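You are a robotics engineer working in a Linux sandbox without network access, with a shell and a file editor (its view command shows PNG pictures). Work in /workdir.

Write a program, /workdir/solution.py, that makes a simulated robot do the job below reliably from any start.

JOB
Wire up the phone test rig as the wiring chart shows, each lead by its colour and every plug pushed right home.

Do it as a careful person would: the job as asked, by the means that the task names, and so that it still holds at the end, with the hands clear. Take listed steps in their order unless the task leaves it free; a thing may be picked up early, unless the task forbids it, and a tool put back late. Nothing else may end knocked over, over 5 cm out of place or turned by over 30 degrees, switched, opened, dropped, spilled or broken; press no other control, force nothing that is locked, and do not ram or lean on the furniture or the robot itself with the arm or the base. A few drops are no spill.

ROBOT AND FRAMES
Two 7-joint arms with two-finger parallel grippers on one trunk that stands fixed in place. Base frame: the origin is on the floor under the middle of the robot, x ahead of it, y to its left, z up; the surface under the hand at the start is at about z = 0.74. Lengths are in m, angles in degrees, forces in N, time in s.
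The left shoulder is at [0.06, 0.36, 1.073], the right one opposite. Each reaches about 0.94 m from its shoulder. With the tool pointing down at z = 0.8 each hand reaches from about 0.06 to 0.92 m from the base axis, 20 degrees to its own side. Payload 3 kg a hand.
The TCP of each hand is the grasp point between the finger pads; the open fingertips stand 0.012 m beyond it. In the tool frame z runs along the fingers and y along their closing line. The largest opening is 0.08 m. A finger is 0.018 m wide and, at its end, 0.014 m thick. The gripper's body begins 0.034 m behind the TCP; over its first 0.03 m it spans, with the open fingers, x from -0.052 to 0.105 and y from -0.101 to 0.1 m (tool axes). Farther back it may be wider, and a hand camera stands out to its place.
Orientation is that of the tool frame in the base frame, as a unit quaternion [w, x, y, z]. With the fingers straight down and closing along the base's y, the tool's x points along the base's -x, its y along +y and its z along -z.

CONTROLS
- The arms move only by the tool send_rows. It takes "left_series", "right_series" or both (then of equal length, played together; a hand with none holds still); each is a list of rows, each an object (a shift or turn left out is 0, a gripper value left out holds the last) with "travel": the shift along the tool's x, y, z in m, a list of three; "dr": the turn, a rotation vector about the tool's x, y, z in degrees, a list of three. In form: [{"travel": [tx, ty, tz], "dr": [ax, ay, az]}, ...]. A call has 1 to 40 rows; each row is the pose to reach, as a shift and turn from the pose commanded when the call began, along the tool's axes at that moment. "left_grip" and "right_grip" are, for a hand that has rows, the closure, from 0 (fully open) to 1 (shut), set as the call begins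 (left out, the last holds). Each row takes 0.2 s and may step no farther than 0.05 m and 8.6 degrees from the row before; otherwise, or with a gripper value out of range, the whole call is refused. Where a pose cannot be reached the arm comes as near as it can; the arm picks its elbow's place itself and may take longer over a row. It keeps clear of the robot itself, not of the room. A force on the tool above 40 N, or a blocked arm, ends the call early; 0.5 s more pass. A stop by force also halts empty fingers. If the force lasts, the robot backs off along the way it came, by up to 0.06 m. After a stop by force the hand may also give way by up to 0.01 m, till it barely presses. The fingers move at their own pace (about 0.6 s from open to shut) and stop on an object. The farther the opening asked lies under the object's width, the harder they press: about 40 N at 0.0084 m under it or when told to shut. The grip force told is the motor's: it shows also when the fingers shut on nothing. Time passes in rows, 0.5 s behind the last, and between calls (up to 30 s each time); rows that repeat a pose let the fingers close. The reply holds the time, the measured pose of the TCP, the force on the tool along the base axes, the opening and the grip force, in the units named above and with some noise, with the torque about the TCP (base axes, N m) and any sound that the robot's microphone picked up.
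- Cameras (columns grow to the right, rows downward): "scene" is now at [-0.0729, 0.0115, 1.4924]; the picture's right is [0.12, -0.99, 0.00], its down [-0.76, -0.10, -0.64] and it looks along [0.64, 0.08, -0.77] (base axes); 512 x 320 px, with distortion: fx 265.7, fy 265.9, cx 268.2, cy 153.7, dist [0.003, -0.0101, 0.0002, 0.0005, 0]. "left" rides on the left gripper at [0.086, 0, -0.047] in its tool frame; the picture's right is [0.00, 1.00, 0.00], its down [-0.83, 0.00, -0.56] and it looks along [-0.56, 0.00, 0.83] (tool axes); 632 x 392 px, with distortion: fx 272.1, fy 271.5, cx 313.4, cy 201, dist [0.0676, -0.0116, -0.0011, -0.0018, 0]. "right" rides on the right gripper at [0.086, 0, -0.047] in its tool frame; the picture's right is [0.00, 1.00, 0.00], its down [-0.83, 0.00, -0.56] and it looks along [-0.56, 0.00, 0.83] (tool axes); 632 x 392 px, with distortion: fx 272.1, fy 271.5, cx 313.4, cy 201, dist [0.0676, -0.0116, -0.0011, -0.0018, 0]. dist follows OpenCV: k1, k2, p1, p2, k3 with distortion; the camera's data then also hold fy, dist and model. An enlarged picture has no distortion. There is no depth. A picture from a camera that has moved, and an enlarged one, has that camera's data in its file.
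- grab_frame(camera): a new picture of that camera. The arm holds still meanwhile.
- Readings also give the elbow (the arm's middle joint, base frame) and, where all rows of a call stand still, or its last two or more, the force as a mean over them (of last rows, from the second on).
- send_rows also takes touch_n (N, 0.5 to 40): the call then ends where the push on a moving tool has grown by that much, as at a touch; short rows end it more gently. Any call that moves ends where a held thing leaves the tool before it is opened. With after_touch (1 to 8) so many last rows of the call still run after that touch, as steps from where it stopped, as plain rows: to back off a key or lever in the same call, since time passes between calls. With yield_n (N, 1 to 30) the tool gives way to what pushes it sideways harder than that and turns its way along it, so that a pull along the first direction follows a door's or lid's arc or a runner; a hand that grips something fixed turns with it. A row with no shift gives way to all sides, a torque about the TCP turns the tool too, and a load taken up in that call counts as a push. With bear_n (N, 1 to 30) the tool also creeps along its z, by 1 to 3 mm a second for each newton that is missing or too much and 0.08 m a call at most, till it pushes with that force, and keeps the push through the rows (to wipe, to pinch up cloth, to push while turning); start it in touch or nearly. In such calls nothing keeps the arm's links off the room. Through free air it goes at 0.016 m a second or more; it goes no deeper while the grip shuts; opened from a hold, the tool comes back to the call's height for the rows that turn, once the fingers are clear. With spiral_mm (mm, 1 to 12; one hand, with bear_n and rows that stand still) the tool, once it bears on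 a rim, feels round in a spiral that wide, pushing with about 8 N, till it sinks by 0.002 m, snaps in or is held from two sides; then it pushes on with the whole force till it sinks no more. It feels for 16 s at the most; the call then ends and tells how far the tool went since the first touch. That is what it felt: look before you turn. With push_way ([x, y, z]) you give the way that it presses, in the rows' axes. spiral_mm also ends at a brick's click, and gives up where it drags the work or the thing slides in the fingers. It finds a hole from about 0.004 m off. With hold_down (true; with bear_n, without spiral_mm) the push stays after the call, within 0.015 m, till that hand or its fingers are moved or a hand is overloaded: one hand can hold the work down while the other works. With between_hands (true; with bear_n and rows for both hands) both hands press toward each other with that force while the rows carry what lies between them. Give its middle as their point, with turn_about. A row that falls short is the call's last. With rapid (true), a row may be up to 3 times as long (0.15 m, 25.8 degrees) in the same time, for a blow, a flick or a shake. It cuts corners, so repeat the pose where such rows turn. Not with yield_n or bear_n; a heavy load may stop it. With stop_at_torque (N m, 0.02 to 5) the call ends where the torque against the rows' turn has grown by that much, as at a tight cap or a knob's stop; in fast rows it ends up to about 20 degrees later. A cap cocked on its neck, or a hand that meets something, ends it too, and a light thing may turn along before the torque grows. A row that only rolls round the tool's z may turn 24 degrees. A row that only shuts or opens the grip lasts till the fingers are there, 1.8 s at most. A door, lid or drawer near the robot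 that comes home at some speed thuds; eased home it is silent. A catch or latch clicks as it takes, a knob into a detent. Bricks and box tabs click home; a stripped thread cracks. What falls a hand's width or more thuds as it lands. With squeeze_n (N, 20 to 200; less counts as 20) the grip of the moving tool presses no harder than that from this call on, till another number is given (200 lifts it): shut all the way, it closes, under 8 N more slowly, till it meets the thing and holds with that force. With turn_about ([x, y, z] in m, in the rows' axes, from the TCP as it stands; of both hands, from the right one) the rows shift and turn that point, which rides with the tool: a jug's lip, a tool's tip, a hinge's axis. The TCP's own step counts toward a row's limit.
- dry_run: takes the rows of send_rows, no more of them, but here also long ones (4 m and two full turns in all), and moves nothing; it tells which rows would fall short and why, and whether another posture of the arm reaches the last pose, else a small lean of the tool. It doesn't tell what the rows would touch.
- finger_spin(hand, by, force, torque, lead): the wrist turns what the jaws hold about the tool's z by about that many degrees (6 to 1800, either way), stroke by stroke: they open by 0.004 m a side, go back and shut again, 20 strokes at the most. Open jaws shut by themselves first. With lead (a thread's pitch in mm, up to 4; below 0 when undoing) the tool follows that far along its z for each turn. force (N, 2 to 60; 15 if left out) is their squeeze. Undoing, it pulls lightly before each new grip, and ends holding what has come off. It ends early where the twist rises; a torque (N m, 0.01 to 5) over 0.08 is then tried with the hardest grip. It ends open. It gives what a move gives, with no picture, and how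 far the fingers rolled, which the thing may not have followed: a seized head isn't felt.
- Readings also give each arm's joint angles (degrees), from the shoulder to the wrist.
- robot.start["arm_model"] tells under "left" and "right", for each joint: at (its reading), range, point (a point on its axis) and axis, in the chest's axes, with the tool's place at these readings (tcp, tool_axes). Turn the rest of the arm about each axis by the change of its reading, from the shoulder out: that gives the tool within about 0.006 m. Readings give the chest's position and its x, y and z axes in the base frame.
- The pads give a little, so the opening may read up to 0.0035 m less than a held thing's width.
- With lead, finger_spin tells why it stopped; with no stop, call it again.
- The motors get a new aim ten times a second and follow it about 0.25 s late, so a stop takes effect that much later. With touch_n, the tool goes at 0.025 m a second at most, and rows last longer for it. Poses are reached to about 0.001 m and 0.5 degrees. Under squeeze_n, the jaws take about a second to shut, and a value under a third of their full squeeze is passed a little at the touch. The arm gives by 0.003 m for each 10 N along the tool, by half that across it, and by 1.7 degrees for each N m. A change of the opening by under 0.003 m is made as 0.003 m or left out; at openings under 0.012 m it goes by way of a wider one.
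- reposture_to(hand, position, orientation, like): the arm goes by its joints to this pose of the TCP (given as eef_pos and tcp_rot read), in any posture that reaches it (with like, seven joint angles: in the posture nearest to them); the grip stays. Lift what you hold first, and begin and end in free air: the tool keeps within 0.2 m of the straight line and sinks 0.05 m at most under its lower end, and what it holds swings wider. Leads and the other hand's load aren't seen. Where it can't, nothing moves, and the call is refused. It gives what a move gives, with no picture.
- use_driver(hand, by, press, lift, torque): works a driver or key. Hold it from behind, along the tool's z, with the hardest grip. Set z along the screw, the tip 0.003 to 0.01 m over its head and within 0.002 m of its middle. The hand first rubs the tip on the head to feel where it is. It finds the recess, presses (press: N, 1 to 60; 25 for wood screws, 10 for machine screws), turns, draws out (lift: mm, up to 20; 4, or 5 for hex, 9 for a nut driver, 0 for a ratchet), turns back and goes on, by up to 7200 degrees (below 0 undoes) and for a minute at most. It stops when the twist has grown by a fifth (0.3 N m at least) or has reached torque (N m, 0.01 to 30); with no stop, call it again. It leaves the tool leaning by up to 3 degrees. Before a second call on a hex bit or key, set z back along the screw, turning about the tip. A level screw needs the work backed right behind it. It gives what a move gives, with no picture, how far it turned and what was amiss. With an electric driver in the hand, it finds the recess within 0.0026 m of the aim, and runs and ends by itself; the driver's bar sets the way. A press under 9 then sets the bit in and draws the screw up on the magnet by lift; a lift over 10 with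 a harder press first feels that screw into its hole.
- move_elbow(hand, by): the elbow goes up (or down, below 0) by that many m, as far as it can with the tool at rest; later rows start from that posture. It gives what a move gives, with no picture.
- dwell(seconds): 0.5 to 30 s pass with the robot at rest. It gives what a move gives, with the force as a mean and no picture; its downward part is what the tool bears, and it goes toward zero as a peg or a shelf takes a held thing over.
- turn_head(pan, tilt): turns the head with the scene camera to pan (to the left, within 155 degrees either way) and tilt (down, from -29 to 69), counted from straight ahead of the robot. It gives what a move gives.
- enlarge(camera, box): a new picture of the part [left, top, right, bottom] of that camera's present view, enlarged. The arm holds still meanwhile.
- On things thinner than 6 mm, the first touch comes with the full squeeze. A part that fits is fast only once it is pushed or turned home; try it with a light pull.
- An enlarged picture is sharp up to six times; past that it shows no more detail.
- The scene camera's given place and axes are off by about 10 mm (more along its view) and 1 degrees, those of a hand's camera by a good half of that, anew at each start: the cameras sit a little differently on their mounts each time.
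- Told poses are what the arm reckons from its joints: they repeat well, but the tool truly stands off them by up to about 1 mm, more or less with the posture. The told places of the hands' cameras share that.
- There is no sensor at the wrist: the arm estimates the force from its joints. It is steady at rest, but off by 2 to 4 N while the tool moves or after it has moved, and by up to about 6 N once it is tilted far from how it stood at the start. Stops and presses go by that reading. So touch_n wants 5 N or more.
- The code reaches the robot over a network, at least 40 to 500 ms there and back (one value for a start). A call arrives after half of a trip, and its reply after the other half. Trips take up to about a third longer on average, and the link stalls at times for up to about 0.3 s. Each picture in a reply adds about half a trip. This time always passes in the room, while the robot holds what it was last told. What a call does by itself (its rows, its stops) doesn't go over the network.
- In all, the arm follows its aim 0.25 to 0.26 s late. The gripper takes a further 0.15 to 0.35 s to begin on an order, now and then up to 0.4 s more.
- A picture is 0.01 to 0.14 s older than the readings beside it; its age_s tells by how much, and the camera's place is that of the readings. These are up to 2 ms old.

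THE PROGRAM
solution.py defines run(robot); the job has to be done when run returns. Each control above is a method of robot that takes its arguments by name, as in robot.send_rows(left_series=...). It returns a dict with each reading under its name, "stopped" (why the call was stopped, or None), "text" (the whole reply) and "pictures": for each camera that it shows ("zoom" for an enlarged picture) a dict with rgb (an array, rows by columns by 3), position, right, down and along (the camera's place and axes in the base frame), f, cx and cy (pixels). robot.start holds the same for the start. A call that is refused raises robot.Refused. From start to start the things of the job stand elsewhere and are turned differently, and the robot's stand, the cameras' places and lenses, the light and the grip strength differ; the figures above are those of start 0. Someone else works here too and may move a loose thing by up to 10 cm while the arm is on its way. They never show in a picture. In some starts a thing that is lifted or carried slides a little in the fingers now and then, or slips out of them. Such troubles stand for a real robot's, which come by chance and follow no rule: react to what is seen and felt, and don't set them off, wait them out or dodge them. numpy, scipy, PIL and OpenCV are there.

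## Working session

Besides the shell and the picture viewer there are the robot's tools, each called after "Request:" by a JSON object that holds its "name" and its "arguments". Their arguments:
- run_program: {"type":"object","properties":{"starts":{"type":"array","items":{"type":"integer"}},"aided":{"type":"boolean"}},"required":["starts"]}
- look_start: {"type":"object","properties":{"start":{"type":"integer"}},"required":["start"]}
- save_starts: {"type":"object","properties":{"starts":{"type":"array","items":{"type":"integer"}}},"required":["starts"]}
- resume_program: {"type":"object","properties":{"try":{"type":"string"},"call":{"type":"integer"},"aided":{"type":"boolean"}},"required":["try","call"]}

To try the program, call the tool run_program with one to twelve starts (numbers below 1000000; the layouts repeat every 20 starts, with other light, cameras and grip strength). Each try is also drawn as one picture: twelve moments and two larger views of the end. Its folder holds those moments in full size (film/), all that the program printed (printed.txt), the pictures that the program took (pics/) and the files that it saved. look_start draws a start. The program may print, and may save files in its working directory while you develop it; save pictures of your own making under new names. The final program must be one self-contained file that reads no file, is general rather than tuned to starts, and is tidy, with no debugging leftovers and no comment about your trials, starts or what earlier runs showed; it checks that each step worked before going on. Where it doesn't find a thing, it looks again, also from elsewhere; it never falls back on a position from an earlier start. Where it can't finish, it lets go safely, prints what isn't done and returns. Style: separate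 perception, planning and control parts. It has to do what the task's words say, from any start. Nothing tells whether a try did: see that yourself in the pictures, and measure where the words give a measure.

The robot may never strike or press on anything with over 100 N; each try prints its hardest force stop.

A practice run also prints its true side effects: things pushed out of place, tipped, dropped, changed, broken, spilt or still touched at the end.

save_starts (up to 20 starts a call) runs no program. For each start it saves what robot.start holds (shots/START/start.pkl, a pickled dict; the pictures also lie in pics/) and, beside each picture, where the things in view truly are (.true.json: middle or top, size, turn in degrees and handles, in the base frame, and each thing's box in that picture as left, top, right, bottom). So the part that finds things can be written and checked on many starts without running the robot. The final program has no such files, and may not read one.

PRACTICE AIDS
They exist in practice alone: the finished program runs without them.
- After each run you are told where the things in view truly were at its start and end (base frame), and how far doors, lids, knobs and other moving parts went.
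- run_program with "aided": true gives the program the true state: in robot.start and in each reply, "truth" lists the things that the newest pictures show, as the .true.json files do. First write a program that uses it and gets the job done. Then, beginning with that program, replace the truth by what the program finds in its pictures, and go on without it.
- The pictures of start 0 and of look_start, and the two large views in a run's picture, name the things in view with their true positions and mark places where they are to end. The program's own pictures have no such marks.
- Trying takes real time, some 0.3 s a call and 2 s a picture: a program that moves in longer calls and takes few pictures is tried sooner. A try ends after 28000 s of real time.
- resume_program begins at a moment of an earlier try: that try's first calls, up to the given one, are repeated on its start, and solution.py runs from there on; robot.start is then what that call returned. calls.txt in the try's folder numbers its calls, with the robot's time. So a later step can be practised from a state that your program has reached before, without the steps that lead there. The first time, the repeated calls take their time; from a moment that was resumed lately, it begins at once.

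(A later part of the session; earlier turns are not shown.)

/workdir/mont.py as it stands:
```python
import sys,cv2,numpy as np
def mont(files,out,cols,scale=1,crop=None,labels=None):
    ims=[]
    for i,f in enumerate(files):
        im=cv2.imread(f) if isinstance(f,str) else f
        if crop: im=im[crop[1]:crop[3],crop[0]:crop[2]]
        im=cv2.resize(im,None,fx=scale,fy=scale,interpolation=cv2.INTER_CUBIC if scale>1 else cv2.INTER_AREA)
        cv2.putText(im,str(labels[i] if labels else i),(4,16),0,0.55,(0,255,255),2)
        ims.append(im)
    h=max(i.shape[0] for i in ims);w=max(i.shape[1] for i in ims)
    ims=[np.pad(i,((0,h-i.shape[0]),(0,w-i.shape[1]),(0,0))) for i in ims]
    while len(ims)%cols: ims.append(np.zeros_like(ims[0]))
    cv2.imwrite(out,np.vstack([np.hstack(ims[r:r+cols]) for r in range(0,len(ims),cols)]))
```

```bash
cd /workdir; sed -n 330,600p src/50_control.py
```

```text
        self.loose, self.protruding, self.bulky = {}, {}, {side: [] for side in self.arms}
        self.tries = np.zeros(len(SOCKETS), int)
        self.misses = dict.fromkeys(self.arms, 0)

    # ---- moving about

    def devices(self, arm):
        return Obstacles(device_boxes(arm.sockets))

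    def obstacles(self, arm, but=None):
        plugs = [plugged_box(arm.sockets[k], SOCKETS[k].kind) for k in self.in_sockets() - {but}]
        return Obstacles(device_boxes(arm.sockets) + self.bulky["left"] + self.bulky["right"]
                         + [standing_box(low, high, high[2]) for low, high in plugs])

    def in_sockets(self):
        return self.plugged | set(self.protruding)

    def fly(self, arm, goal, rest=1):
        """Goes to a pose high above the table."""
        arm.climb()
        arm.move(goal, rest=rest)
        arm.settle()

    def park(self, arm):
        self.fly(arm, Pose(np.array([0.40, 0.5 if arm.side == "left" else -0.5, 1.05]), attitude()), rest=0)

    def look_down(self, arm, point=None):
        """Puts the hand's camera above the point, or above its half of the table."""
        if point is None:
            aside, back = VIEWPOINTS[self.misses[arm.side] % len(VIEWPOINTS)]
            point = self.meter + [-0.13 - back, (0.196 if arm.side == "left" else -0.149) + aside, 0]
        place = np.array([min(point[0], self.meter[0] - 0.08), point[1], TABLE_Z + 0.33])
        poses = [camera_pose(place, attitude(0, lean)) for lean in (-25, -15, -5)]
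        self.fly(arm, next(filter(arm.reaches, poses), poses[-1]), rest=2)

    # ---- getting to know the rig

    def study_scene(self):
        """Finds the rig and reads the chart, with the head turned anew where that fails."""
        for look in ((), (0, 42), (15, 35), (-15, 35), (0, 30)):
            if look:
                self.robot.turn_head(pan=look[0], tilt=look[1])
            view = View(self.robot.grab_frame(camera="scene")["pictures"]["scene"])
            self.meter = find_meter(view)
            if self.meter is not None:
                box = view.box_round(chart_place(self.meter), 2.8)
                self.colours = read_chart(View(self.robot.enlarge(camera="scene", box=box)["pictures"]["zoom"]), self.meter)
                if self.colours:
                    self.mates = [next(n for n, other in enumerate(self.colours) if other == colour and n != k)
                                  for k, colour in enumerate(self.colours)]
                    return
        raise Mishap("the rig or its chart wasn't found")

    def calibrate(self, arm):
        """Looks at the sockets from five sides, which tells where they are and how the hand's camera sits."""
        pictures = []
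        for offset in (0.155, 0.10, 0.2):
            middle = self.meter + (offset if arm.side == "left" else -offset) * EY
            poses = [looking_at(middle + above * EZ, attitude(yaw, lean), distance) for yaw, lean, distance, above in
                     ((0, 0, 0.2, 0.01), (30, 15, 0.2, 0.01), (0, 32, 0.2, 0.03), (-30, 15, 0.2, 0.01), (0, 15, 0.25, 0.01))]
            self.look_down(arm)
            posture = arm.posture_for(poses)
            if posture is not None:
                arm.take_posture(posture)
            for pose in poses:
                if not arm.play(arm.aim.path_to([pose]) + 3 * [pose], opening=0.08):
                    pictures.append(arm.look(middle, 1.5).picture)
                arm.settle()
            found = calibrate(pictures, self.meter)
            if found:
                arm.mount, arm.sockets = found
                self.meter = arm.sockets.mean(0) - np.mean([socket.offset for socket in SOCKETS]) * EY
                return
        raise Mishap(f"the {arm.side} hand didn't find the sockets")

    # ---- looking at the leads

    def sockets_of(self, arm):
        return [k for k, socket in enumerate(SOCKETS) if socket.hand == arm.side]

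    def plug_of(self, arm, k):
        """The plug for this socket, in it or loose, or None where it isn't known."""
        if k in self.in_sockets():
            return Plug(self.colours[k], SOCKETS[k].kind, arm.sockets[k], 0.0, 1.0)
        return self.loose.get(k)

    def traced(self, arm, table, k):
        """The plug for this socket as found by following the cable from the lead's other plug, or None."""
        mate = self.plug_of(arm, self.mates[k])
        return mate and table.far_end(mate, SOCKETS[k].kind)

    def table_view(self, arm):
        plugs = [box_points(*plugged_box(arm.sockets[k], SOCKETS[k].kind, 0.002)) for k in self.in_sockets()]
        return arm.look().hide(*arm.fingers(0.002), *plugs)

    def planner(self, arm, table):
        return Planner(table, self.devices(arm), self.obstacles(arm), arm.posture_for, [self.plug_of(arm, k) for k in self.in_sockets()])

    def check_seats(self, arm, sockets):
        """Looks which of these sockets have their plugs home, and in which they only stick."""
        for k in sockets:
            out = measure_seat(arm.look(arm.sockets[k] - 0.015 * EX, 5), self.colours[k], SOCKETS[k].kind, arm.sockets[k])
            self.plugged.discard(k)
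            self.protruding.pop(k, None)
            if out is not None and out < 0.0013:
                self.plugged.add(k)
                self.doubtful.discard(k)
            elif out is not None:
                self.protruding[k] = out

    def find_ends(self, arm, table, sockets, closeups):
        """The loose plugs for these sockets of one lead, each made sure of in an enlarged picture."""
        colour, kinds, plugs = self.colours[sockets[0]], sorted({SOCKETS[k].kind for k in sockets}), []
        for guess in distinct([plug for kind in kinds for plug in table.find_plugs(colour, kind)])[:len(sockets) + 2]:
            closeups.append(arm.look(middle_of(guess), 4))
            plug = identify_plug(closeups[-1], guess, kinds)
            DEBUG("plug", colour=colour, kind=plug.kind, at=plug.front[:2], yaw=plug.yaw, q=plug.score, coarse=guess.score)
            if plug.score > 0.55:
                plugs = distinct(plugs + [plug])
            if len(plugs) == len(sockets):
                break
        if len(kinds) == 2:
            return {k: plug for plug in plugs[::-1] for k in sockets if SOCKETS[k].kind == plug.kind}
        if len(plugs) == len(sockets):
            return dict(zip(sockets, sorted(plugs, key=lambda plug: -plug.front[1])))
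        return {min(sockets, key=lambda k: abs(arm.sockets[k, 1] - plug.front[1])): plug for plug in plugs}

    def survey(self, arm):
        """Looks for the plugs of this hand's open sockets, and whether they lie handy."""
        self.look_down(arm)
        if any("pop" in other.sounds for other in self.arms.values()):
            self.doubtful |= self.plugged
        for other in self.arms.values():
            other.sounds.clear()
        self.check_seats(arm, [k for k in self.sockets_of(arm) if k in self.doubtful])
        view, closeups = self.table_view(arm), []
        table = TableMap(view, self.meter)
        if self.misses[arm.side] % len(VIEWPOINTS) == 0:
            self.bulky[arm.side] = [standing_box(low, high + 0.1 * EX, TABLE_Z + 0.08) for low, high in table.bulky]
        wanted = [k for k in self.sockets_of(arm) if k not in self.in_sockets()]
        self.loose = {k: plug for k, plug in self.loose.items() if k not in self.sockets_of(arm)}
        for colour in dict.fromkeys(self.colours[k] for k in wanted):
            self.loose.update(self.find_ends(arm, table, [k for k in wanted if self.colours[k] == colour], closeups))
        for k in wanted:
            plug = self.loose.get(k) or self.traced(arm, table, k)
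            if plug:
                self.loose[k] = plug
        planner = self.planner(arm, TableMap(view, self.meter, closeups))
        self.awkward -= set(self.sockets_of(arm))
        self.awkward |= {k for k in wanted if k in self.loose and not planner.is_handy(self.loose[k], arm.sockets[k])}
        DEBUG("survey", side=arm.side, loose=sorted(self.loose), awkward=self.awkward, bulky=[np.round([low[0] - self.meter[0], low[1], high[1]], 3) for low, high in self.bulky[arm.side]])

    def look_closely(self, arm, k):
        """From straight above: the socket's plug, with a score of 0 where only its cable shows clearly, and a planner."""
        plug = self.loose.pop(k)
        self.look_down(arm, middle_of(plug))
        closeup = arm.look(middle_of(plug) - 0.025 * heading(plug.yaw), 2.6)
        table, seen = TableMap(self.table_view(arm), self.meter, [closeup]), refit_plug(closeup, plug)
        DEBUG("close", d=(seen.front - plug.front) * 1000, yaw=seen.yaw - plug.yaw, q=seen.score, was=plug.score)
        if seen.score < (0.5 if plug.score else 0.65):
            seen = self.traced(arm, table, k) or plug._replace(score=0.0)
            if np.linalg.norm(seen.front - plug.front) > 0.04 or len(table.trace_cable(seen)) < 10:
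                raise Mishap(f"the {plug.colour} plug is no longer where it was")
        return seen, self.planner(arm, table)

    # ---- the whole job

    def ranking(self, arm):
        """The open sockets, the one that is best served next first."""
        costs = order_costs(arm.sockets, self.mates, self.loose, self.plugged, arm.side) + 0.3 * np.maximum(self.tries - 2, 0)
        costs += [-1.0 if k in self.protruding else 0.6 * (k in self.awkward) + 2.0 * (k not in self.loose) for k in range(len(SOCKETS))]
        DEBUG("costs", c=costs)
        return [int(k) for k in np.argsort(costs) if k not in self.plugged]

    def choose_step(self, arm, planner, plug, k):
        """Plugs in where the plug lies handy, else moves it first; where that keeps failing, tries other ways."""
        place, mate = arm.sockets[k], self.mates[k]
        shift = partial(planner.shift_step, place=place, mate=self.plug_of(arm, mate), mate_side=np.sign(k - mate))
        if not plug.score or self.tries[k] % 5 == 0:
            return shift(plug._replace(score=0.0))
        handy, stuck = planner.is_handy(plug, place), self.tries[k] % 5 == 3
        step = planner.plug_step(plug, place, HANDY if handy else SNAGGED) if handy != stuck else None
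        return step or shift(plug) or planner.plug_step(plug, place, np.inf)

    def serve(self, arm, k):
        """One step towards getting this socket its plug."""
        self.tries[k] += 1
        handling = Handling(arm, k, self.colours[k], self.devices(arm), self.obstacles(arm, k), [SOCKETS[n] for n in self.in_sockets() - {k}])
        if k in self.protruding:
            DEBUG("STEP", k=k, shift=None, again=1)
            home = handling.press_again(self.protruding.pop(k))
        elif k in self.loose:
            plug, planner = self.look_closely(arm, k)
            step = self.choose_step(arm, planner, plug, k)
            DEBUG("STEP", k=k, shift=step and step.way and step.way[-1].position, grasp=step and tuple(np.round(step.grasp[1:], 3)))
            if step is None:
                raise Mishap(f"the {self.colours[k]} lead can't be reached")
            arm.take_posture(step.posture)
            if step.way:
                handling.shift(plug, step)
                return
            self.doubtful.add(k)
            home = handling.plug_in(plug, step)
        else:
            self.misses[arm.side] += 1
            raise Mishap(f"the plug for the {SOCKETS[k].name} socket wasn't found")
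        if home:
            self.plugged.add(k)
            self.doubtful.discard(k)
            self.misses[arm.side] = 0
        handling.rise()

    def let_go(self, arm):
        """Stops pressing and opens the fingers a little."""
        arm.aim = arm.pose
        arm.set_fingers(max(arm.opening + 0.004, 0.016))

    def change_to(self, arm, side):
        if side != arm.side:
            self.park(arm)
        return self.arms[side]

    def run(self):
        for arm in self.arms.values():
            self.park(arm)
        self.study_scene()
        for side in ("right", "left"):
            arm = self.change_to(arm, side)
            self.calibrate(arm)
            self.survey(arm)
        for count in range(MOST_STEPS):
            try:
                if len(self.plugged) == len(SOCKETS):
                    for side in sorted(self.arms, key=lambda side: side != arm.side):
                        arm = self.change_to(arm, side)
                        self.look_down(arm)
                        self.check_seats(arm, self.sockets_of(arm))
                    if len(self.plugged) == len(SOCKETS):
                        break
                if count:
                    self.survey(arm)
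                wanted = self.ranking(arm)
                if wanted and SOCKETS[wanted[0]].hand != arm.side:
                    arm = self.change_to(arm, SOCKETS[wanted[0]].hand)
                    self.survey(arm)
                    wanted = [k for k in self.ranking(arm) if k in self.sockets_of(arm)]
                if wanted:
                    self.serve(arm, wanted[0])
            except Mishap as mishap:
                print(f"Going on from a new look: {mishap}.")
                DEBUG("MISHAP", what=str(mishap))
                self.let_go(arm)
        self.park(arm)


def run(robot):
    wiring = Wiring(robot)
    try:
        wiring.run()
    except Mishap as mishap:
        print(f"Stopped: {mishap}.")
    missing = [socket.name for k, socket in enumerate(SOCKETS) if k not in wiring.plugged]
    print(f"Not plugged in: {', '.join(missing)}." if missing else "All twelve plugs are home.")
```

```bash
cd /workdir; cat src/30_leads.py
```

```text
# ======================================================================
# Perception: the leads and their plugs
# ======================================================================

Plug = namedtuple("Plug", "colour kind front yaw score")
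TRACE_STEP = 0.004


def tint_of(rgb):
    logs = np.log(rgb.astype(np.float32) + 8)
    return logs[..., [0, 2]] - logs[..., 1:2]


def lightness_of(rgb):
    return np.log(rgb.astype(np.float32).mean(-1) + 8)


def likeness(tint, colour):
    """About 1 for the lead's own tint, 0 for grey, and less for other tints."""
    own = np.array(TINTS[colour], np.float32)
    return (tint @ own - 1.2 * abs(tint @ np.float32([own[1], -own[0]]))) / (own @ own)


def disc(radius):
    return cv2.getStructuringElement(cv2.MORPH_ELLIPSE, (2 * radius + 1, 2 * radius + 1))


class TableMap:
    """The table before the rig as seen from above, in cells of 1 mm, with a share of each lead's colour per cell."""

    STEP, DEPTH, HALF_WIDTH, HEIGHT = 0.001, 0.34, 0.33, TABLE_Z + 0.005

    def __init__(self, view, meter, closeups=()):
        rows, columns = int(self.DEPTH / 2 / self.STEP), int(self.HALF_WIDTH / self.STEP)
        middle = np.array([meter[0] + 0.004 - self.DEPTH / 2, view.position[1], self.HEIGHT])
        self.points = grid(middle, -self.STEP * EX, -self.STEP * EY, rows, columns)
        self.camera, self.rgb, self.seen = view.position, view.sample(self.points), view.shows(self.points)
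        for closeup in closeups:
            shown = closeup.shows(self.points, 2) & self.seen
            if shown.any():
                sharp = closeup.sample(self.points)[shown] + 1.0
                self.rgb[shown] = np.clip(sharp * np.median(self.rgb[shown] / sharp, 0), 0, 255)
        before, beside = meter[0] - self.points[..., 0], abs(self.points[..., 1] - meter[1])
        mat = self.seen & (before > 0.03) & (before < 0.25) & (beside < 0.28)
        tint = tint_of(self.rgb)
        tint -= np.median(tint[mat], 0) - np.float32(MAT_TINT)
        self.bulky = self._dark_patches(tint, mat, (before > 0.008) & (before < 0.265) & (beside > 0.36))
        self.shares = self._colour_shares(tint)
        self.busy, self.on_bench = np.max(list(self.shares.values()), 0) > 0.6, beside < 0.46

    def _dark_patches(self, tint, mat, beside_rig):
        """Boxes on the table round the large black things that stand beside the rig."""
        bright = self.rgb.max(2)
        plain = np.linalg.norm(cv2.blur(tint, (5, 5)), axis=-1) < 0.17
        dark = (bright < 0.52 * np.median(bright[mat])) & plain & self.seen & beside_rig
        labels, _ = ndimage.label(cv2.morphologyEx(dark.astype(np.uint8), cv2.MORPH_OPEN, np.ones((19, 19))))
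        patches = [self.points[window][labels[window] == n] for n, window in enumerate(ndimage.find_objects(labels), 1)]
        return [(patch.min(0), patch.max(0)) for patch in patches if len(patch) > 1000]

    def _colour_shares(self, tint):
        raw = {colour: likeness(tint, colour) for colour in TINTS}
        grey = cv2.cvtColor(self.rgb, cv2.COLOR_RGB2GRAY)
        ground = cv2.medianBlur(grey, 41) + 8.0
        coloured = 2 * np.maximum(np.linalg.norm(tint, axis=-1) - 0.2, 0)
        without_glints = cv2.morphologyEx(self.rgb.max(2), cv2.MORPH_OPEN, disc(3))
        without_lines = cv2.morphologyEx(grey, cv2.MORPH_OPEN, disc(1))
        raw["white"] = np.log((without_lines + 8.0) / ground) / 0.35 - coloured
        raw["black"] = np.log(ground / (without_glints + 8.0)) / 0.65 - coloured
        return {colour: (np.clip(1.5 * share - 0.25, 0, 1) * self.seen).astype(np.float32)
                for colour, share in raw.items()}

    def cells(self, points):
        """Row and column of points in the room."""
        return (self.points[0, 0, :2] - np.asarray(points)[..., :2]) / self.STEP

    def read(self, layer, points):
        return ndimage.map_coordinates(layer, np.moveaxis(self.cells(points), -1, 0), order=1)

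    def find_plugs(self, colour, kind):
        """What may be plugs of this colour and kind, the likeliest first."""
        shape, share = SHAPES[kind], self.shares[colour]
        thick = cv2.GaussianBlur(share, (0, 0), 0.004 / self.STEP)
        labels, _ = ndimage.label((thick > 0.45) & self.on_bench)
        template, plugs = plug_template(shape, self.STEP), []
        for number, window in enumerate(ndimage.find_objects(labels), 1):
            blob = self.points[window][labels[window] == number]
            if not 25 < len(blob) < 2500:
                continue
            reach = int(np.ptp(blob[:, :2], axis=0).max() / 2 / self.STEP) + 3
            for yaw in range(-180, 180, 6):
                ahead, left = heading(yaw), heading(yaw + 90)
                patch = grid(blob.mean(0), -self.STEP * ahead, -self.STEP * left,
                             template.shape[0] // 2 + reach, template.shape[1] // 2 + reach)
                scores = cv2.matchTemplate(self.read(share, patch), template, cv2.TM_CCORR)
                i, j, score = best_match(scores)
                front = blob.mean(0) + (shape.length / 2 - i * self.STEP) * ahead - j * self.STEP * left
                plugs.append(Plug(colour, kind, np.r_[front[:2], TABLE_Z + shape.height / 2], float(yaw), score))
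        return [self._weigh_cable(plug) for plug in distinct([plug for plug in plugs if plug.score > 0.4])]

    def _weigh_cable(self, plug):
        """A find counts for less where no cable leads away from it."""
        path = self.trace_cable(plug, 0.06)
        return plug._replace(score=plug.score * (0.6 + 0.4 * min(len(path) / 12, 1.0)))

    def _at_height(self, points, heights):
        """The points at these heights that the camera sees in line with the given ones."""
        rays = np.asarray(points) - self.camera
        return self.camera + rays * ((heights - self.camera[2]) / rays[..., 2])[..., None]

    def trace_cable(self, plug, length=0.14):
        """Points on the map along the plug's cable, from its boot on. It runs on in arcs, also under other cables."""
        boot = plug.front - (SHAPES[plug.kind].length + BOOT_LENGTH) * heading(plug.yaw)
        own = self.shares[plug.colour]
        likely = cv2.GaussianBlur(np.maximum(own, 0.25 * self.busy.astype(np.float32)), (0, 0), 0.8)
        kinks, bends = np.mgrid[-15:16:3, -6:6.1:0.75].reshape(2, -1, 1)
        yaws, weights = kinks + bends * np.arange(13), np.linspace(0.11, 0.044, 13)
        path, yaw, sure = [self._at_height(boot, self.HEIGHT)], plug.yaw + 180, 1
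        while len(path) * TRACE_STEP < length and len(path) < sure + 15:
            arcs = path[-1] + np.cumsum(TRACE_STEP / 2 * heading(yaw + yaws), axis=1)
            scores = self.read(likely, arcs) @ weights
            best = np.argmax(scores - (0.004 * abs(kinks[:, 0]) + 0.012 * abs(bends[:, 0])) * scores.max())
            if scores[best] < 0.1:
                break
            yaw += yaws[best, 2]
            path.append(arcs[best, 1])
            if self.read(own, arcs[best, :3]).mean() > 0.4:
                sure = len(path)
        return np.array(path[:sure])

    def hanging_cable(self, plug):
        """Points in the air along the cable of a plug that is in its socket."""
        path = self.trace_cable(plug)
        unseen = path[-1] - TRACE_STEP * np.arange(1, 16 - len(path))[:, None] * EX
        path = np.vstack([path, unseen])
        return self._at_height(path, plug.front[2] - CABLE_DROOP * TRACE_STEP * np.arange(len(path)))

    def far_end(self, plug, kind):
        """About where the plug at the other end of this one's cable is, with a score of 0, or None."""
        path = self.trace_cable(plug, CABLE_LENGTH + 0.04)
        if len(path) * TRACE_STEP < 0.25:
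            return None
        boot, way = path[-10], unit(path[-10] - path[-14])
        front = boot + (SHAPES[kind].length + BOOT_LENGTH) * way
        return Plug(plug.colour, kind, np.r_[front[:2], TABLE_Z + SHAPES[kind].height / 2], yaw_of(way), 0.0)


def plug_template(shape, step):
    """Weights, round the body's middle and with the tip up, that sum to 1 over a plug with its cable."""
    back, side = np.mgrid[-36:37, -14:15] * step
    side, half = abs(side), shape.length / 2
    body = (abs(back) < half) & (side < shape.width / 2)
    cable = (back >= half) & (back < half + 0.016) & (side < 0.0025)
    around = ~body & (abs(back) < half + 0.004) & (side < shape.width / 2 + 0.004) & ~((back > 0) & (side < 0.004))
    beside = (back > half + 0.002) & (back < half + 0.016) & (side > 0.005) & (side < 0.009)
    before = (back < -half - 0.003) & (back > -half - shape.tip - 0.008) & (side < 0.003)
    parts = ((body, 0.75), (cable, 0.25), (around, -0.6), (beside, -0.2), (before, -0.15))
    return sum(part * weight / part.sum() for part, weight in parts).astype(np.float32)


def middle_of(plug):
    return plug.front - SHAPES[plug.kind].length / 2 * heading(plug.yaw)


def distinct(plugs):
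    """The best of each group of finds that lie in the same place."""
    kept = []
    for plug in sorted(plugs, key=lambda plug: -plug.score):
        gaps = [(middle_of(plug) - middle_of(other)) @ turn(np.radians(other.yaw) * EZ) for other in kept]
        if all(abs(gap[0]) > 0.022 or abs(gap[1]) > 0.009 for gap in gaps):
            kept.append(plug)
    return kept


def body_points(shape):
    """Points whose hull is the plug's body, in its own axes: x ahead, z up, the front at 0."""
    angles = np.radians(np.arange(0, 360, 10))
    ring, edge = np.c_[np.cos(angles), np.sin(angles)], 0.0015
    if shape.width == shape.height:
        radius = shape.width / 2
        sections = [(0.0, radius * ring), (0.0008 - shape.length, radius * ring), (-shape.length, (radius - 0.0008) * ring)]
    else:
        core = np.sign(ring + 1e-9) * [shape.width / 2 - edge, shape.height / 2 - edge]
        sections = [(x, core + edge * np.cos(angle) * ring) for angle in np.radians([0, 30, 60, 90])
                    for x in (edge * (np.sin(angle) - 1), edge * (1 - np.sin(angle)) - shape.length)]
    return np.vstack([np.c_[np.full(len(section), x), section] for x, section in sections])


def outline(view, points, count=90):
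    """The silhouette of the points' hull, evenly spaced: mixing weights for the points, and outward normals."""
    pixels = view.project(points)
    hull = cv2.convexHull(pixels.astype(np.float32), returnPoints=False).ravel()
    sides = pixels[np.roll(hull, -1)] - pixels[hull]
    lengths = np.linalg.norm(sides, axis=1) + 1e-9
    ends = np.cumsum(lengths)
    at = (np.arange(count) + 0.5) / count * ends[-1]
    side = np.searchsorted(ends, at)
    part = 1 - (ends[side] - at) / lengths[side]
    weights = np.zeros((count, len(points)))
    weights[np.arange(count), hull[side]] = 1 - part
    weights[np.arange(count), np.roll(hull, -1)[side]] = part
    normals = unit(sides[side] @ [[0, -1], [1, 0]])
    return weights, normals * np.sign((normals * (weights @ pixels - pixels.mean(0))).sum())


class OutlineFit:
    """Fits the silhouette of a plug's body to the edges of a picture."""

    def __init__(self, view, colour, points, dark_ground=False):
        self.view, self.points = view, points
        light = lightness_of(view.rgb)
        if colour in TINTS:
            own = np.array(TINTS[colour], np.float32)
            signed, either_way = tint_of(view.rgb) @ own / (own @ own) / 0.3, light / 1.2
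        elif colour == "white":
            signed, either_way = light / 0.25, light / 1.2
        else:
            signed, either_way = (0 * light, light / 0.2) if dark_ground else (-light / 0.3, light / 1.2)
        self.layers = cv2.GaussianBlur(np.dstack([signed, either_way]), (0, 0), 0.8)

    def _edges(self, pixels, normals, reach):
        """Edge strength from 0 to 1 along each normal, in steps of half a pixel."""
        along = np.arange(-2 * reach - 4, 2 * reach + 5) / 2
        at = (pixels[:, None] + normals[:, None] * along[:, None]).astype(np.float32)
        values = cv2.remap(self.layers, at[..., 0], at[..., 1], cv2.INTER_LINEAR, borderMode=cv2.BORDER_REPLICATE)
        fall = values[:, :-8] - values[:, 8:]
        strength = np.maximum(fall[..., 0], 0) + abs(fall[..., 1])
        peak = np.maximum(ndimage.maximum_filter1d(strength, 13, axis=1), 1.0)
        return strength / peak

    def run(self, place, start, spread, steps=11):
        """The values within `spread` of `start` for which `place(points, values)` fits best, and how well (0 to 1)."""
        values, spread, quality = np.array(start, float), np.array(spread, float), 0.0
        lattice = np.stack(np.meshgrid(*[np.linspace(-1, 1, steps)] * len(values)), -1).reshape(-1, len(values))
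        for shrink in (1.0, 0.5, 0.25, 0.12, 0.05):
            weights, normals = outline(self.view, place(self.points, values))
            rim = weights @ self.points
            pixels = self.view.project(place(rim, values))
            moves = np.array([((self.view.project(place(rim, values + 0.01 * shift)) - pixels) * normals).sum(1) * 100
                              for shift in np.diag(spread * shrink)])
            reach = int(abs(moves).sum(0).max()) + 2
            edges = self._edges(pixels, normals, reach)
            edges = ndimage.gaussian_filter1d(edges, max(1.0, 2 * np.abs(moves).max(0).mean() / steps), axis=1)
            index = np.rint(2 * (lattice @ moves + reach)).astype(int)
            scores = edges[np.arange(len(rim)), index].mean(1) - 0.004 * (lattice ** 2).sum(1)
            values += lattice[scores.argmax()] * spread * shrink
            quality = float(scores.max())
        return values, quality


def refit_plug(view, plug):
    """The level plug's place as this closer picture shows it, with the fit's quality as its score."""
    shape, middle = SHAPES[plug.kind], middle_of(plug)

    def place(points, values):
        return middle + [*values[:2], 0] + (points + shape.length / 2 * EX) @ turn(np.radians(values[2]) * EZ).T

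    fit = OutlineFit(view, plug.colour, body_points(shape))
    values, quality = fit.run(place, [0, 0, plug.yaw], [0.008, 0.008, 12], steps=27)
    return plug._replace(front=place(np.zeros(3), values), yaw=wrap(values[2]), score=quality)


def identify_plug(view, plug, kinds):
    """The plug on the table, as the one of these kinds that fits the picture best."""
    guesses = [plug._replace(kind=kind, front=np.r_[plug.front[:2], TABLE_Z + SHAPES[kind].height / 2]) for kind in kinds]
    return max((refit_plug(view, guess) for guess in guesses), key=lambda found: found.score)


def measure_seat(view, colour, kind, place):
    """How far the plug stands out of its socket, or None if it isn't there."""
    fit = OutlineFit(view, colour, body_points(SHAPES[kind]))
    shift, quality = fit.run(lambda points, values: place + points + [*values, 0], [-0.004, 0], [0.007, 0.002], steps=29)
    DEBUG("seat", colour=colour, kind=kind, shift=shift * 1000, q=quality)
    return -shift[0] if quality > 0.4 else None


# How a plug sits in the fingers: its front in the tool's axes, and the tool's lean at which it is level.
Hold = namedtuple("Hold", "front lean")


def held_frame(tool, hold):
    return Pose(tool.place(hold.front), tool.rotation @ attitude(0, hold.lean).T)


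def measure_hold(view, tool, colour, kind, hold):
    """How the plug sits in the fingers, from its rear face and its top front edge, or None."""
    shape, frame = SHAPES[kind], held_frame(tool, hold)
    points, back = body_points(shape), shape.length * EX
    fit = OutlineFit(view, colour, points[points[:, 0] < 0.002 - shape.length], dark_ground=True)
    shift, quality = fit.run(lambda rim, values: frame.place(rim + values), np.zeros(3), [0.006, 0.002, 0.005], steps=25)

    # The face's size tells little about its distance; its direction is what counts.
    camera, rear = frame.local(view.position), shift - back
    slid = shift[0] - np.clip(shift[0] / 2, -0.0015, 0.0015)
    rear = camera + (rear - camera) * (slid - back[0] - camera[0]) / (rear[0] - camera[0])
    rear_top = view.project(frame.place(fit.points + shift))

    up = unit(view.project(frame.place(0.001 * EZ)) - view.project(frame.position))
    colours = cv2.GaussianBlur(np.log(view.rgb.astype(np.float32) + 12), (0, 0), 1.0)
    own = np.median(np.log(view.sample(frame.place(0.8 * (fit.points + back) + shift - back)[None])[0] + 12.0), 0)
    pitches, scores = np.arange(-12, 12.1, 0.25), []
    for pitch in pitches:
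        front = frame.place(rear + (points[points[:, 0] > -0.002] + back) @ turn(-np.radians(pitch) * EY).T)
        weights, normals = outline(view, front)
        top = normals @ up > 0.75
        pixels, normals = view.project(weights[top] @ front), normals[top]
        inner, outer = (cv2.remap(colours, *(pixels + way * normals).T[:, None].astype(np.float32), cv2.INTER_LINEAR)[0]
                        for way in (-1.5, 1.5))
        clear = (pixels @ up).max() > (rear_top @ up).max() + 5
        alike = ((inner - own).std(1) < max(0.5 * own.std(), 0.1)) & ((inner - own).mean(1) > -0.5)
        scores.append((np.tanh(np.linalg.norm(inner - outer, axis=1) / 0.5) * alike).mean() * clear)
    pitch = pitches[((np.array(scores) + 0.2) * np.exp(-0.5 * (pitches / 8) ** 2)).argmax()]
    DEBUG("hold", shift=shift * 1000, q=quality, up=rear[2] * 1000, pitch=pitch, edge=max(scores))
    if quality < 0.4:
        return None
    return Hold(tool.local(frame.place(rear + turn(-np.radians(pitch) * EY) @ back)), hold.lean - pitch)
```

```bash
cd /workdir; cat devwrap.py; cat p2.py ps.py lg.sh pv.py t25.py; ls runs/016_start1 runs/016_start13; ls runs/016_start1/* | head -40; du -sh runs
```

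```text
# ---- development only
import pickle as _pk, traceback as _tb, time as _time
np.set_printoptions(precision=4,suppress=True,linewidth=250)
_OUT=open('out.txt','w'); _LOG=[]; _ST={'t':0,'n':0}
def _fmt(v):
    if isinstance(v,(float,np.floating)): return f'{v:.4g}'
    if isinstance(v,np.ndarray): return str(np.round(v,4 if abs(v).max()<1.2 else 1))
    return str(v).replace('np.float64','').replace('array','').replace('\n','')
def DEBUG(tag,**k):
    print(f"{_ST['t']:.0f}s c{_ST['n']} p{len(_LOG)-1} {tag}",*[f'{a}={_fmt(b)}' for a,b in k.items()],file=_OUT,flush=True)
class _Rec:
    def __init__(s,r): s._r=r; s.start=r.start; s.Refused=r.Refused
    def __getattr__(s,name):
        def call(**k):
            import sys
            r=getattr(s._r,name)(**k); _ST['n']+=1; _ST['t']=r.get('time',_ST['t'])
            if name in('grab_frame','enlarge'):
                f=sys._getframe(1); loc={}
                if f.f_code.co_name=='look':
                    arm=f.f_locals['self']; loc={'ins':sorted(f.f_back.f_locals['self'].in_sockets()) if hasattr(f.f_back.f_locals.get('self'),'in_sockets') else None,'mount':arm.mount,'pose':tuple(arm.pose),'gap':arm.opening,'sockets':arm.sockets}; f=f.f_back
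                for a in('hold','plug','guess','k','kind'):
                    if a in f.f_locals and isinstance(f.f_locals[a],(tuple,int,str,np.integer)): v=f.f_locals[a]; loc[a]=tuple(v) if isinstance(v,tuple) else v
                p=dict(r['pictures']['zoom' if name=='enlarge' else k['camera']]); p['rgb']=cv2.imencode('.png',p['rgb'])[1]
                _LOG.append(dict(cam=k['camera'],tag=f.f_code.co_name,pic=p,truth=r.get('truth'),t=_ST['t'],**loc))
            elif r.get('stopped') or r.get('heard'): DEBUG('  >>',stopped=r.get('stopped'),heard=r.get('heard'))
            return r
        return call
_run=run
def run(robot):
    try: _run(_Rec(robot))
    except Exception: print(_tb.format_exc()[-600:]); _tb.print_exc(file=_OUT)
    finally:
        DEBUG('finished',cpu=_time.process_time()); _pk.dump(_LOG,open('log.pkl','wb'))
import sys,re
# very short: one token per step
for run in sys.argv[2:]:
    out=[];n=0
    for l in open(f'runs/{run}/out.txt'):
        m=re.search(r'^(\d+)s c(\d+) p(\d+) +(\S+)',l)
        if not m: continue
        if m[4]=='STEP':
            n+=1
            if n>int(sys.argv[1]): break
            k=re.search(r'k=(\d+)',l)[1]; g=[float(x) for x in re.findall(r'\((-?[\d.]+)\)',l)]
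            if 'shift=None' in l: out.append(f' {k}'+(f'(cl{g[5]:.0f},p{m[3]})' if g and g[5]>=20 else ''))
            else: out.append(f' S{k}(p{m[3]},r{g[2]*1000:.0f}'+(f',cl{g[5]:.0f}' if g[5]>=20 else '')+')')
        elif m[4]=='MISHAP':
            w=l.split('what=')[1]; out.append('!'+next((b for a,b in(('limit','LIMIT'),('as much','stop'),('reach','reach'),('close on','grip'),('badly','bad'),('slipped','slip'),('longer','gone'),('holds','HOLD'),("wasn't",'lost'),('find','miss')) if a in w),'?'))
        elif m[4]=='hooked' and out[-1]!='^': out.append('^')
        elif m[4]=='>>' and 'pop' in l: out.append('POP')
    print(run[4:],''.join(out))
import sys,re
# summary of steps: ps.py RUN [k...]
ks=set(sys.argv[2:])
k=None;line='';close=''
def flush():
    if line and (not ks or k in ks): print(line)
for l in open(f'runs/{sys.argv[1]}/out.txt'):
    m=re.search(r'^(\d+)s c(\d+) p(\d+) (\S+)',l)
    if not m: continue
    tag=m[4]
    if tag=='STEP':
        flush()
        k=re.search(r'k=(\d+)',l)[1]; g=re.findall(r'\((-?[\d.]+)\)',l)
        line=f'{m[1]}s c{m[2]} p{m[3]} k{k} '+('SHIFT ' if 'shift=None' not in l else '')+('again' if 'again' in l else f'y{float(g[0]):.0f} l{float(g[1]):.0f} w{float(g[3])*1000:.0f} cl{float(g[5]):.0f}' if g else 'none')
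    elif tag=='hold':
        v=re.search(r'shift=\[(.*?)\] q=(\S+) up=(\S+) pitch=(\S+) edge=(\S+)',l); s=[float(x) for x in v[1].split()]
        line+=f' |p{m[3]} h({s[0]:.0f},{s[1]:.0f},{float(v[3]):.0f}) q{float(v[2]):.1f} pi{float(v[4]):.0f}'
    elif tag=='regrip': line+=' RG'
    elif tag in('push','probe'):
        v=re.search(r'at=\[\s*(\S+).*push=(\S+)',l)
        if float(v[2])>(15 if tag=='push' else 7) or 'snap' in l: line+=f' {"P" if tag=="probe" else ""}{float(v[1]):.1f}:{float(v[2]):.0f}'+('*' if 'snap' in l else '')
    elif tag=='MISHAP': line+=f' !!{m[1]}s '+l.split('what=')[1].strip()[4:60]+(' '+re.search(r'at \d+ N',l)[0] if re.search(r'at \d+ N',l) else '')
    elif tag=='>>' or ' >> ' in l:
        h=re.search(r'heard=(.*)',l)[1]
        if h!='None' and 'snap' not in h: line+=f' <{m[1]}s {h[:30]}>'
    if ' >> ' in l and tag!='>>':
        pass
flush()
#!/bin/bash
# lg.sh RUN FROM TO : compact log between robot times
awk -v a=${2:-0} -v b=${3:-99999} '{t=$1+0} t>=a && t<=b' runs/$1/out.txt | grep -v -E ' (costs|posture|plug|survey|  >>) ' | sed 's/np.float64//g; s/heard=None//; s/  */ /g; s/\[ /[/g' | cut -c1-${4:-150}
import sys,glob
from mont import mont
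run,out,cols,scale=sys.argv[1],sys.argv[2],int(sys.argv[3]),float(sys.argv[4])
F=[f for f in sorted(glob.glob(f'runs/{run}/pics/*.png'),key=lambda f:int(f.split('/')[-1].split('_')[0])) if '/000_' not in f]
n=[int(a) for a in sys.argv[5:]]
mont([F[i] for i in n],f'tmp/{out}.png',cols,scale,labels=n)
# replay the planner on logged close looks: t25.py RUN p(table_view) ...
from S import *
import sys
COL='blue blue red black red black white yellow white green green yellow'.split()
st=pickle.load(open('shots/0/start.pkl','rb'))
def plugged_of(l):
    S=l['sockets']; return [k for k in range(12) if any('plug' in t['name'] and np.linalg.norm(np.array(t['centre'])-S[k]+0.013*EX)<0.006 for t in l['truth'])]
def replay(L,n,k,extra=()):
    l=L[n]; c=L[n-1]; S=l['sockets']; meter=S.mean(0)-np.mean([s.offset for s in SOCKETS])*EY
    v=View(l['pic'],l['mount']); ks=l.get('ins') if l.get('ins') is not None else sorted(set(plugged_of(l))|set(extra))
    v.hide(*[Pose(*l['pose']).place(box_points(*b)) for b in finger_boxes(l['gap'],0.002)],*[box_points(*plugged_box(S[j],SOCKETS[j].kind,0.002)) for j in ks])
    cv=View(c['pic'],c['mount']); t=TableMap(v,meter,[cv]); plug=refit_plug(cv,Plug(*c['plug']))
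    K=Kinematics(st,l['cam']); j0=K.follow(K.rest,K.forward(K.rest)[0].path_to([Pose(*l['pose'])]))[0]
    ob=Obstacles(device_boxes(S)+[standing_box(a,b,b[2]) for a,b in [plugged_box(S[j],SOCKETS[j].kind) for j in ks]])
    pl=Planner(t,Obstacles(device_boxes(S)),ob,lambda g:K.best_posture(j0,g),[Plug(COL[j],SOCKETS[j].kind,S[j],0,1) for j in ks])
    mate=[j for j in range(12) if COL[j]==COL[k] and j!=k][0]
    handy=pl.is_handy(plug,S[k]); step=pl.plug_step(plug,S[k],HANDY) if handy else pl.shift_step(plug,S[k],Plug(COL[mate],SOCKETS[mate].kind,S[mate],0,1) if mate in ks else None,np.sign(k-mate))
    print(n,k,'handy',handy,step and np.round(step.grasp[1:],3),step and step.way and step.way[-1].position)
    im=np.ascontiguousarray(t.rgb[:,:,::-1]); px=lambda p:tuple(int(a) for a in t.cells(p)[::-1])
    for p in pl.hanging: cv2.circle(im,px(p),1,(255,0,255),-1)
    if mate in ks:
        e=t.far_end(Plug(COL[mate],SOCKETS[mate].kind,S[mate],0,1),SOCKETS[k].kind); print('   far end',e and (e.front-plug.front).round(3),len(t.trace_cable(Plug(COL[mate],SOCKETS[mate].kind,S[mate],0,1),0.6))*4)
    if step:
        for pose,col in [(step.grasp.pose,(0,255,255))]+([(step.way[-1],(255,255,0))] if step.way else []):
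            for b in finger_boxes(step.grasp.opening):
                q=pose.place(box_points(*b)); q=q[q[:,2]<np.median(q[:,2])]; cv2.polylines(im,[cv2.convexHull(np.array([px(p) for p in q]))],True,col,1)
    return im[:,120:540]
if __name__=='__main__':
    ims=[]
    for a in sys.argv[1:]:
        run,*items=a.split(':'); L=getlog(run)
        for it in items: ims.append(replay(L,*map(int,it.split(','))))
    while len(ims)%3: ims.append(0*ims[0])
    cv2.imwrite('tmp/a.png',np.vstack([np.hstack(ims[i:i+3]) for i in range(0,len(ims),3)]))
runs/016_start1:
calls.txt
film.png
out.txt
printed.txt
solution.py

runs/016_start13:
calls.txt
film.png
out.txt
printed.txt
solution.py
runs/016_start1/calls.txt
runs/016_start1/film.png
runs/016_start1/out.txt
runs/016_start1/printed.txt
runs/016_start1/solution.py
346M	runs
```

View /workdir/start0/pics/000_scene.png

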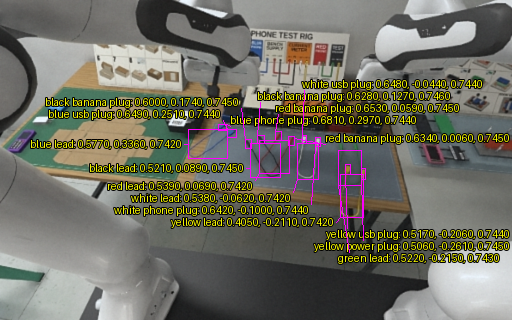

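```bash
cd /workdir; ls -la runs/*/log.pkl 2>/dev/null | awk '{print $5/1e6, $9}'; ls shots | head -30; ls shots/0; cat S.py; python3 p2.py 30 016_start1 016_start4 016_start5 016_start6 016_start8 016_start9 016_start10 016_start11 016_start12 016_start13; python3 p2.py 30 014_start0 014_start1 014_start4 014_start5 014_start7 014_start8
```

```text
11.1701 runs/003_start1/log.pkl
12.1941 runs/004_start0/log.pkl
12.1941 runs/004_start1/log.pkl
12.194 runs/004_start10/log.pkl
12.1939 runs/004_start17/log.pkl
12.1941 runs/004_start3/log.pkl
12.194 runs/004_start4/log.pkl
18.6444 runs/005_start1/log.pkl
11.9355 runs/006_start1/log.pkl
31.3509 runs/007_start1/log.pkl
1.78291 runs/008_start1/log.pkl
25.4453 runs/008_start2/log.pkl
2.20145 runs/008_start5/log.pkl
1.81448 runs/008_start6/log.pkl
5e-06 runs/009_start1/log.pkl
5e-06 runs/009_start3/log.pkl
39.72 runs/010_start17/log.pkl
39.8233 runs/010_start2/log.pkl
33.8844 runs/010_start3/log.pkl
1.5239 runs/011_start1/log.pkl
1.50584 runs/012_start1/log.pkl
5e-06 runs/013_start1/log.pkl
0.743291 runs/015_start5/log.pkl
0
1
10
11
12
13
14
15
16
17
18
19
2
3
4
5
6
7
8
9
pics
start.pkl
import glob as _g, json, pickle, time
DBG={}
def DEBUG(**k): DBG.update(k)
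for _f in sorted(_g.glob('/workdir/src/*.py')): exec(compile(open(_f).read(),_f,'exec'))
from mont import mont
np.set_printoptions(precision=4,suppress=True,linewidth=200)
def load(path):
    p=json.load(open(path+'.json')); p['rgb']=cv2.imread(path+'.png')[:,:,::-1].copy(); return p
CAM_AXES=np.array([[0,1,0],[-0.828,0,-0.5607],[-0.5607,0,0.828]]).T
def toolframe(l,h):
    st=l['state']; q=st[h+'_tcp_rot']
    return np.array(st[h+'_eef_pos']),Rotation.from_quat([*q[1:],q[0]]).as_matrix()
def tri(obs):
    A=np.zeros((3,3));b=np.zeros(3)
    for v,uv in obs:
        d=unit(v.rays([uv])[0]); M=np.eye(3)-np.outer(d,d); A+=M;b+=M@v.position
    return np.linalg.solve(A,b)
def true_plug(t):
    c,k=t['name'].split()[:2]; s=SHAPES[k]; yaw=wrap(t['yaw']+90)
    return Plug(c,k,np.array(t['centre'])+heading(yaw)*((0.009+s.length+s.tip)/2-s.tip),yaw,1)
def draw_pts(im,v,pts,col=(0,255,0)):
    w,n=outline(v,pts)
    for p in v.project(w@pts): cv2.circle(im,(int(p[0]*8),int(p[1]*8)),6,col,-1,cv2.LINE_AA,3)
def plug_pts(p): return p.front+body_points(SHAPES[p.kind])@turn(np.radians(p.yaw)*EZ).T
KINDS={'blue':['phone','usb'],'red':['banana'],'black':['banana'],'white':['usb','phone'],'yellow':['usb','power'],'green':['audio']}
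def DEBUG(tag,**k): DBG[tag]=k
def getlog(run):
    L=pickle.load(open(f'/workdir/runs/{run}/log.pkl','rb'))
    for l in L:
        if l['pic']['rgb'].ndim<3: l['pic']['rgb']=cv2.imdecode(l['pic']['rgb'],1)
    return L
start1  4 5 3 1 0 6 11 10 8 S7(p108,r157)^ S7(p113,r125)^ S7(p118,r17) S2(p126,r47) S2(p130,r167) S2(p134,r47) S9(p141,r157) S9(p146,r61) S9(p151,r17) 9 S7(p163,r79) S2(p169,r17) S2(p174,r47) S7(p180,r125)!stop S7(p184,r77) S2(p190,r21) S2(p195,r17) S7(p202,r45)^ S7(p206,r85,cl69)!stop S2(p212,r17) S2(p217,r21)
start4  10 7 9 8 6 5 2 1 4 S3(p116,r161,cl70)!stop S3(p121,r79) 0 S3(p132,r127,cl32) S11(p138,r132) S11(p142,r76)^!HOLD^!HOLD^!HOLD^!HOLD S11(p146,r17) 11 S3(p158,r127) S3(p162,r127)!stop S3(p166,r127)!stop S3(p170,r127)!stop S3(p174,r127)!stop 3 5 S5(p198,r57)!grip S5(p202,r57)!grip 5!reach S5(p209,r57)!grip S5(p213,r57)!grip S5(p217,r57)!grip
start5  0 4 5 2 3 6 10 8 S11(p101,r44) 11 S7(p114,r109)!LIMIT S7(p119,r109) S7(p124,r45) S1(p130,r63) S1(p134,r69)!grip S1(p138,r61)!grip S1(p142,r61)!grip S7(p148,r53) S7(p152,r85) 7 S9(p161,r55)!stop S9(p164,r55)!stop S9(p167,r55)!stop S9(p170,r55)!stop S9(p173,r55)!stop S1(p178,r61)!grip S1(p182,r69)!grip S9(p187,r55)!stop S9(p190,r55) S1(p196,r61)!grip
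start6  1 4 5 2 3 0 10 9 11 8 S6(p114,r141) S6(p119,r109) S6(p124,r85) S6(p129,r17) S6(p135,r45) S7(p140,r45) 7 S6(p151,r17) 6
start8  1 7 11 10 9 2 4 8 6 S5(p119,r127) S5(p125,r47) S5(p131,r17) 5 S3(p145,r47) 3 S0(p156,r91) 0
start9  5 2 3 1 0 4 10 8 6 S11(p106,r76) S11(p112,r92) S11(p118,r44) 11 S7(p131,r45) 7 S9(p142,r47) S9(p146,r45) S9(p150,r21) 9!bad S9(p162,r45) 9!bad 9!bad S9(p181,r165,cl23)!stop S9(p186,r165)!stop S9(p191,r165)!stop S9(p196,r165)!stop S9(p201,r165) S9(p206,r133) S9(p211,r117) S9(p216,r109)
start10  4 5 2 3 1 0 7 11 S10(p98,r55) S9(p105,r117) 10 9 S8(p127,r43)!stop 8 S6(p139,r47)^ S6(p143,r101)!stop S6(p147,r109)!stop S6(p151,r79,cl29)!stop S6(p155,r71)!stop S6(p159,r61)!stop S6(p163,r61)!stop S6(p167,r61)!stop S6(p171,r61)!stop S6(p175,r61)!stop S6(p179,r61)!stop S6(p183,r61)!stop S6(p187,r53)!stop S6(p191,r53)!stop S6(p195,r53)!stop S6(p199,r53)!stop
start11  0 4 5 2 3 1 6 11 8 S7(p106,r69) 7 S10(p119,r45) 10 S9(p130,r149)^ S9(p134,r101) S9(p138,r21) 9
start12  4 0 6 10 9 8 11 S7(p93,r149) S7(p97,r109) S7(p101,r101) 5 3 S1(p125,r45) 1 S2(p136,r153,cl310)!stop S2(p140,r47,cl231)^ S2(p144,r79)^!HOLD S2(p148,r87)!grip S7(p154,r61) S7(p158,r117)!stop S2(p164,r47)^!HOLD^ 2 S7(p176,r117) S7(p180,r93) S7(p184,r77)!grip S7(p188,r77)!grip S7(p192,r77)!LIMIT S7(p196,r77)!grip S7(p200,r77)!grip S7(p204,r77)!grip
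start13  10 9 11 8 6 4 5 2 3 S1(p115,r63) 1 S0(p126,r45)!LIMIT S0(p130,r45) S0(p134,r21) 0 S7(p146,r77) S7(p150,r85) S7(p154,r17) 7
start0  4 5 2 3 1 9 6 8 7 11!bad 11 10 S0(p129,r77) 0
start1  1 4 5 3 0 6 11 8 7 10 9POP S2(p121,r47) 2!lost S8(p146,r107,cl21)!stop!lost S8(p153,r21,cl117)!gone 8(cl195,p159)!gone S8(p165,r17,cl109)!reach!reach S8(p172,r17,cl108)!gone 8(cl180,p178)!gone S8(p184,r21,cl107)!gone S8(p190,r21,cl117)!gone 8(cl169,p196)!gone S8(p203,r21,cl108)!gone S8(p210,r21,cl107)!gone S8(p217,r21,cl104)!gone S8(p223,r21,cl97)!gone S8(p229,r17,cl119)!gone 8(cl171,p236)!reach S8(p243,r17,cl120)!reach!reach S8(p249,r21,cl103)!gone
start4  10 7 11!bad 2 3 1 0!slip 4 5 S0(p122,r53) S0(p127,r45) 0!bad 0!bad S11(p152,r21) S11(p161,r17) 11 9 S8(p185,r131) 8 6 S0(p204,r17) 0!bad 0!bad S0(p224,r17) 0!bad 0!bad S0(p244,r17) 0!bad 0!slip S0(p264,r21)
start5  0 4 5 2 3 1 6 10!bad 8 10!bad S10(p120,r17) 7 11!bad 11!bad S11(p159,r21) 11!bad 11!bad S11(p188,r17) 10!bad 10!bad S10(p217,r17) 11 10!bad 10!bad S9(p250,r125) 9 10(cl43,p263)!LIMIT!LIMIT!LIMIT!LIMIT!LIMIT!LIMIT!LIMIT!LIMIT!LIMIT!LIMIT!LIMIT!LIMIT!LIMIT!LIMIT!LIMIT!LIMIT!LIMIT
start7  5 2 S4(p46,r65) 4 10 9 8 6 S7(p102,r45) 7 11 1 S3(p129,r49) S0(p136,r83) 0!lost 3(cl78,p153)!bad S3(p162,r79) 3
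start8  1 2 4 10 9 8 6 11!bad 11 7!LIMIT 7!reach!reach S7(p121,r47) S5(p130,r17,cl68)!stop S5(p137,r17,cl67) S5(p144,r17) 5 3 S0(p164,r77) 0!slip!gone!gone 7!gone!gone!gone!gone S0(p210,r21)!gone!gone!gone S0(p224,r21)!gone S0(p230,r51) 0!bad S0(p242,r17) 0!slip!gone S0(p259,r51) 0!slip!gone!gone!gone!gone!gone!gone
```

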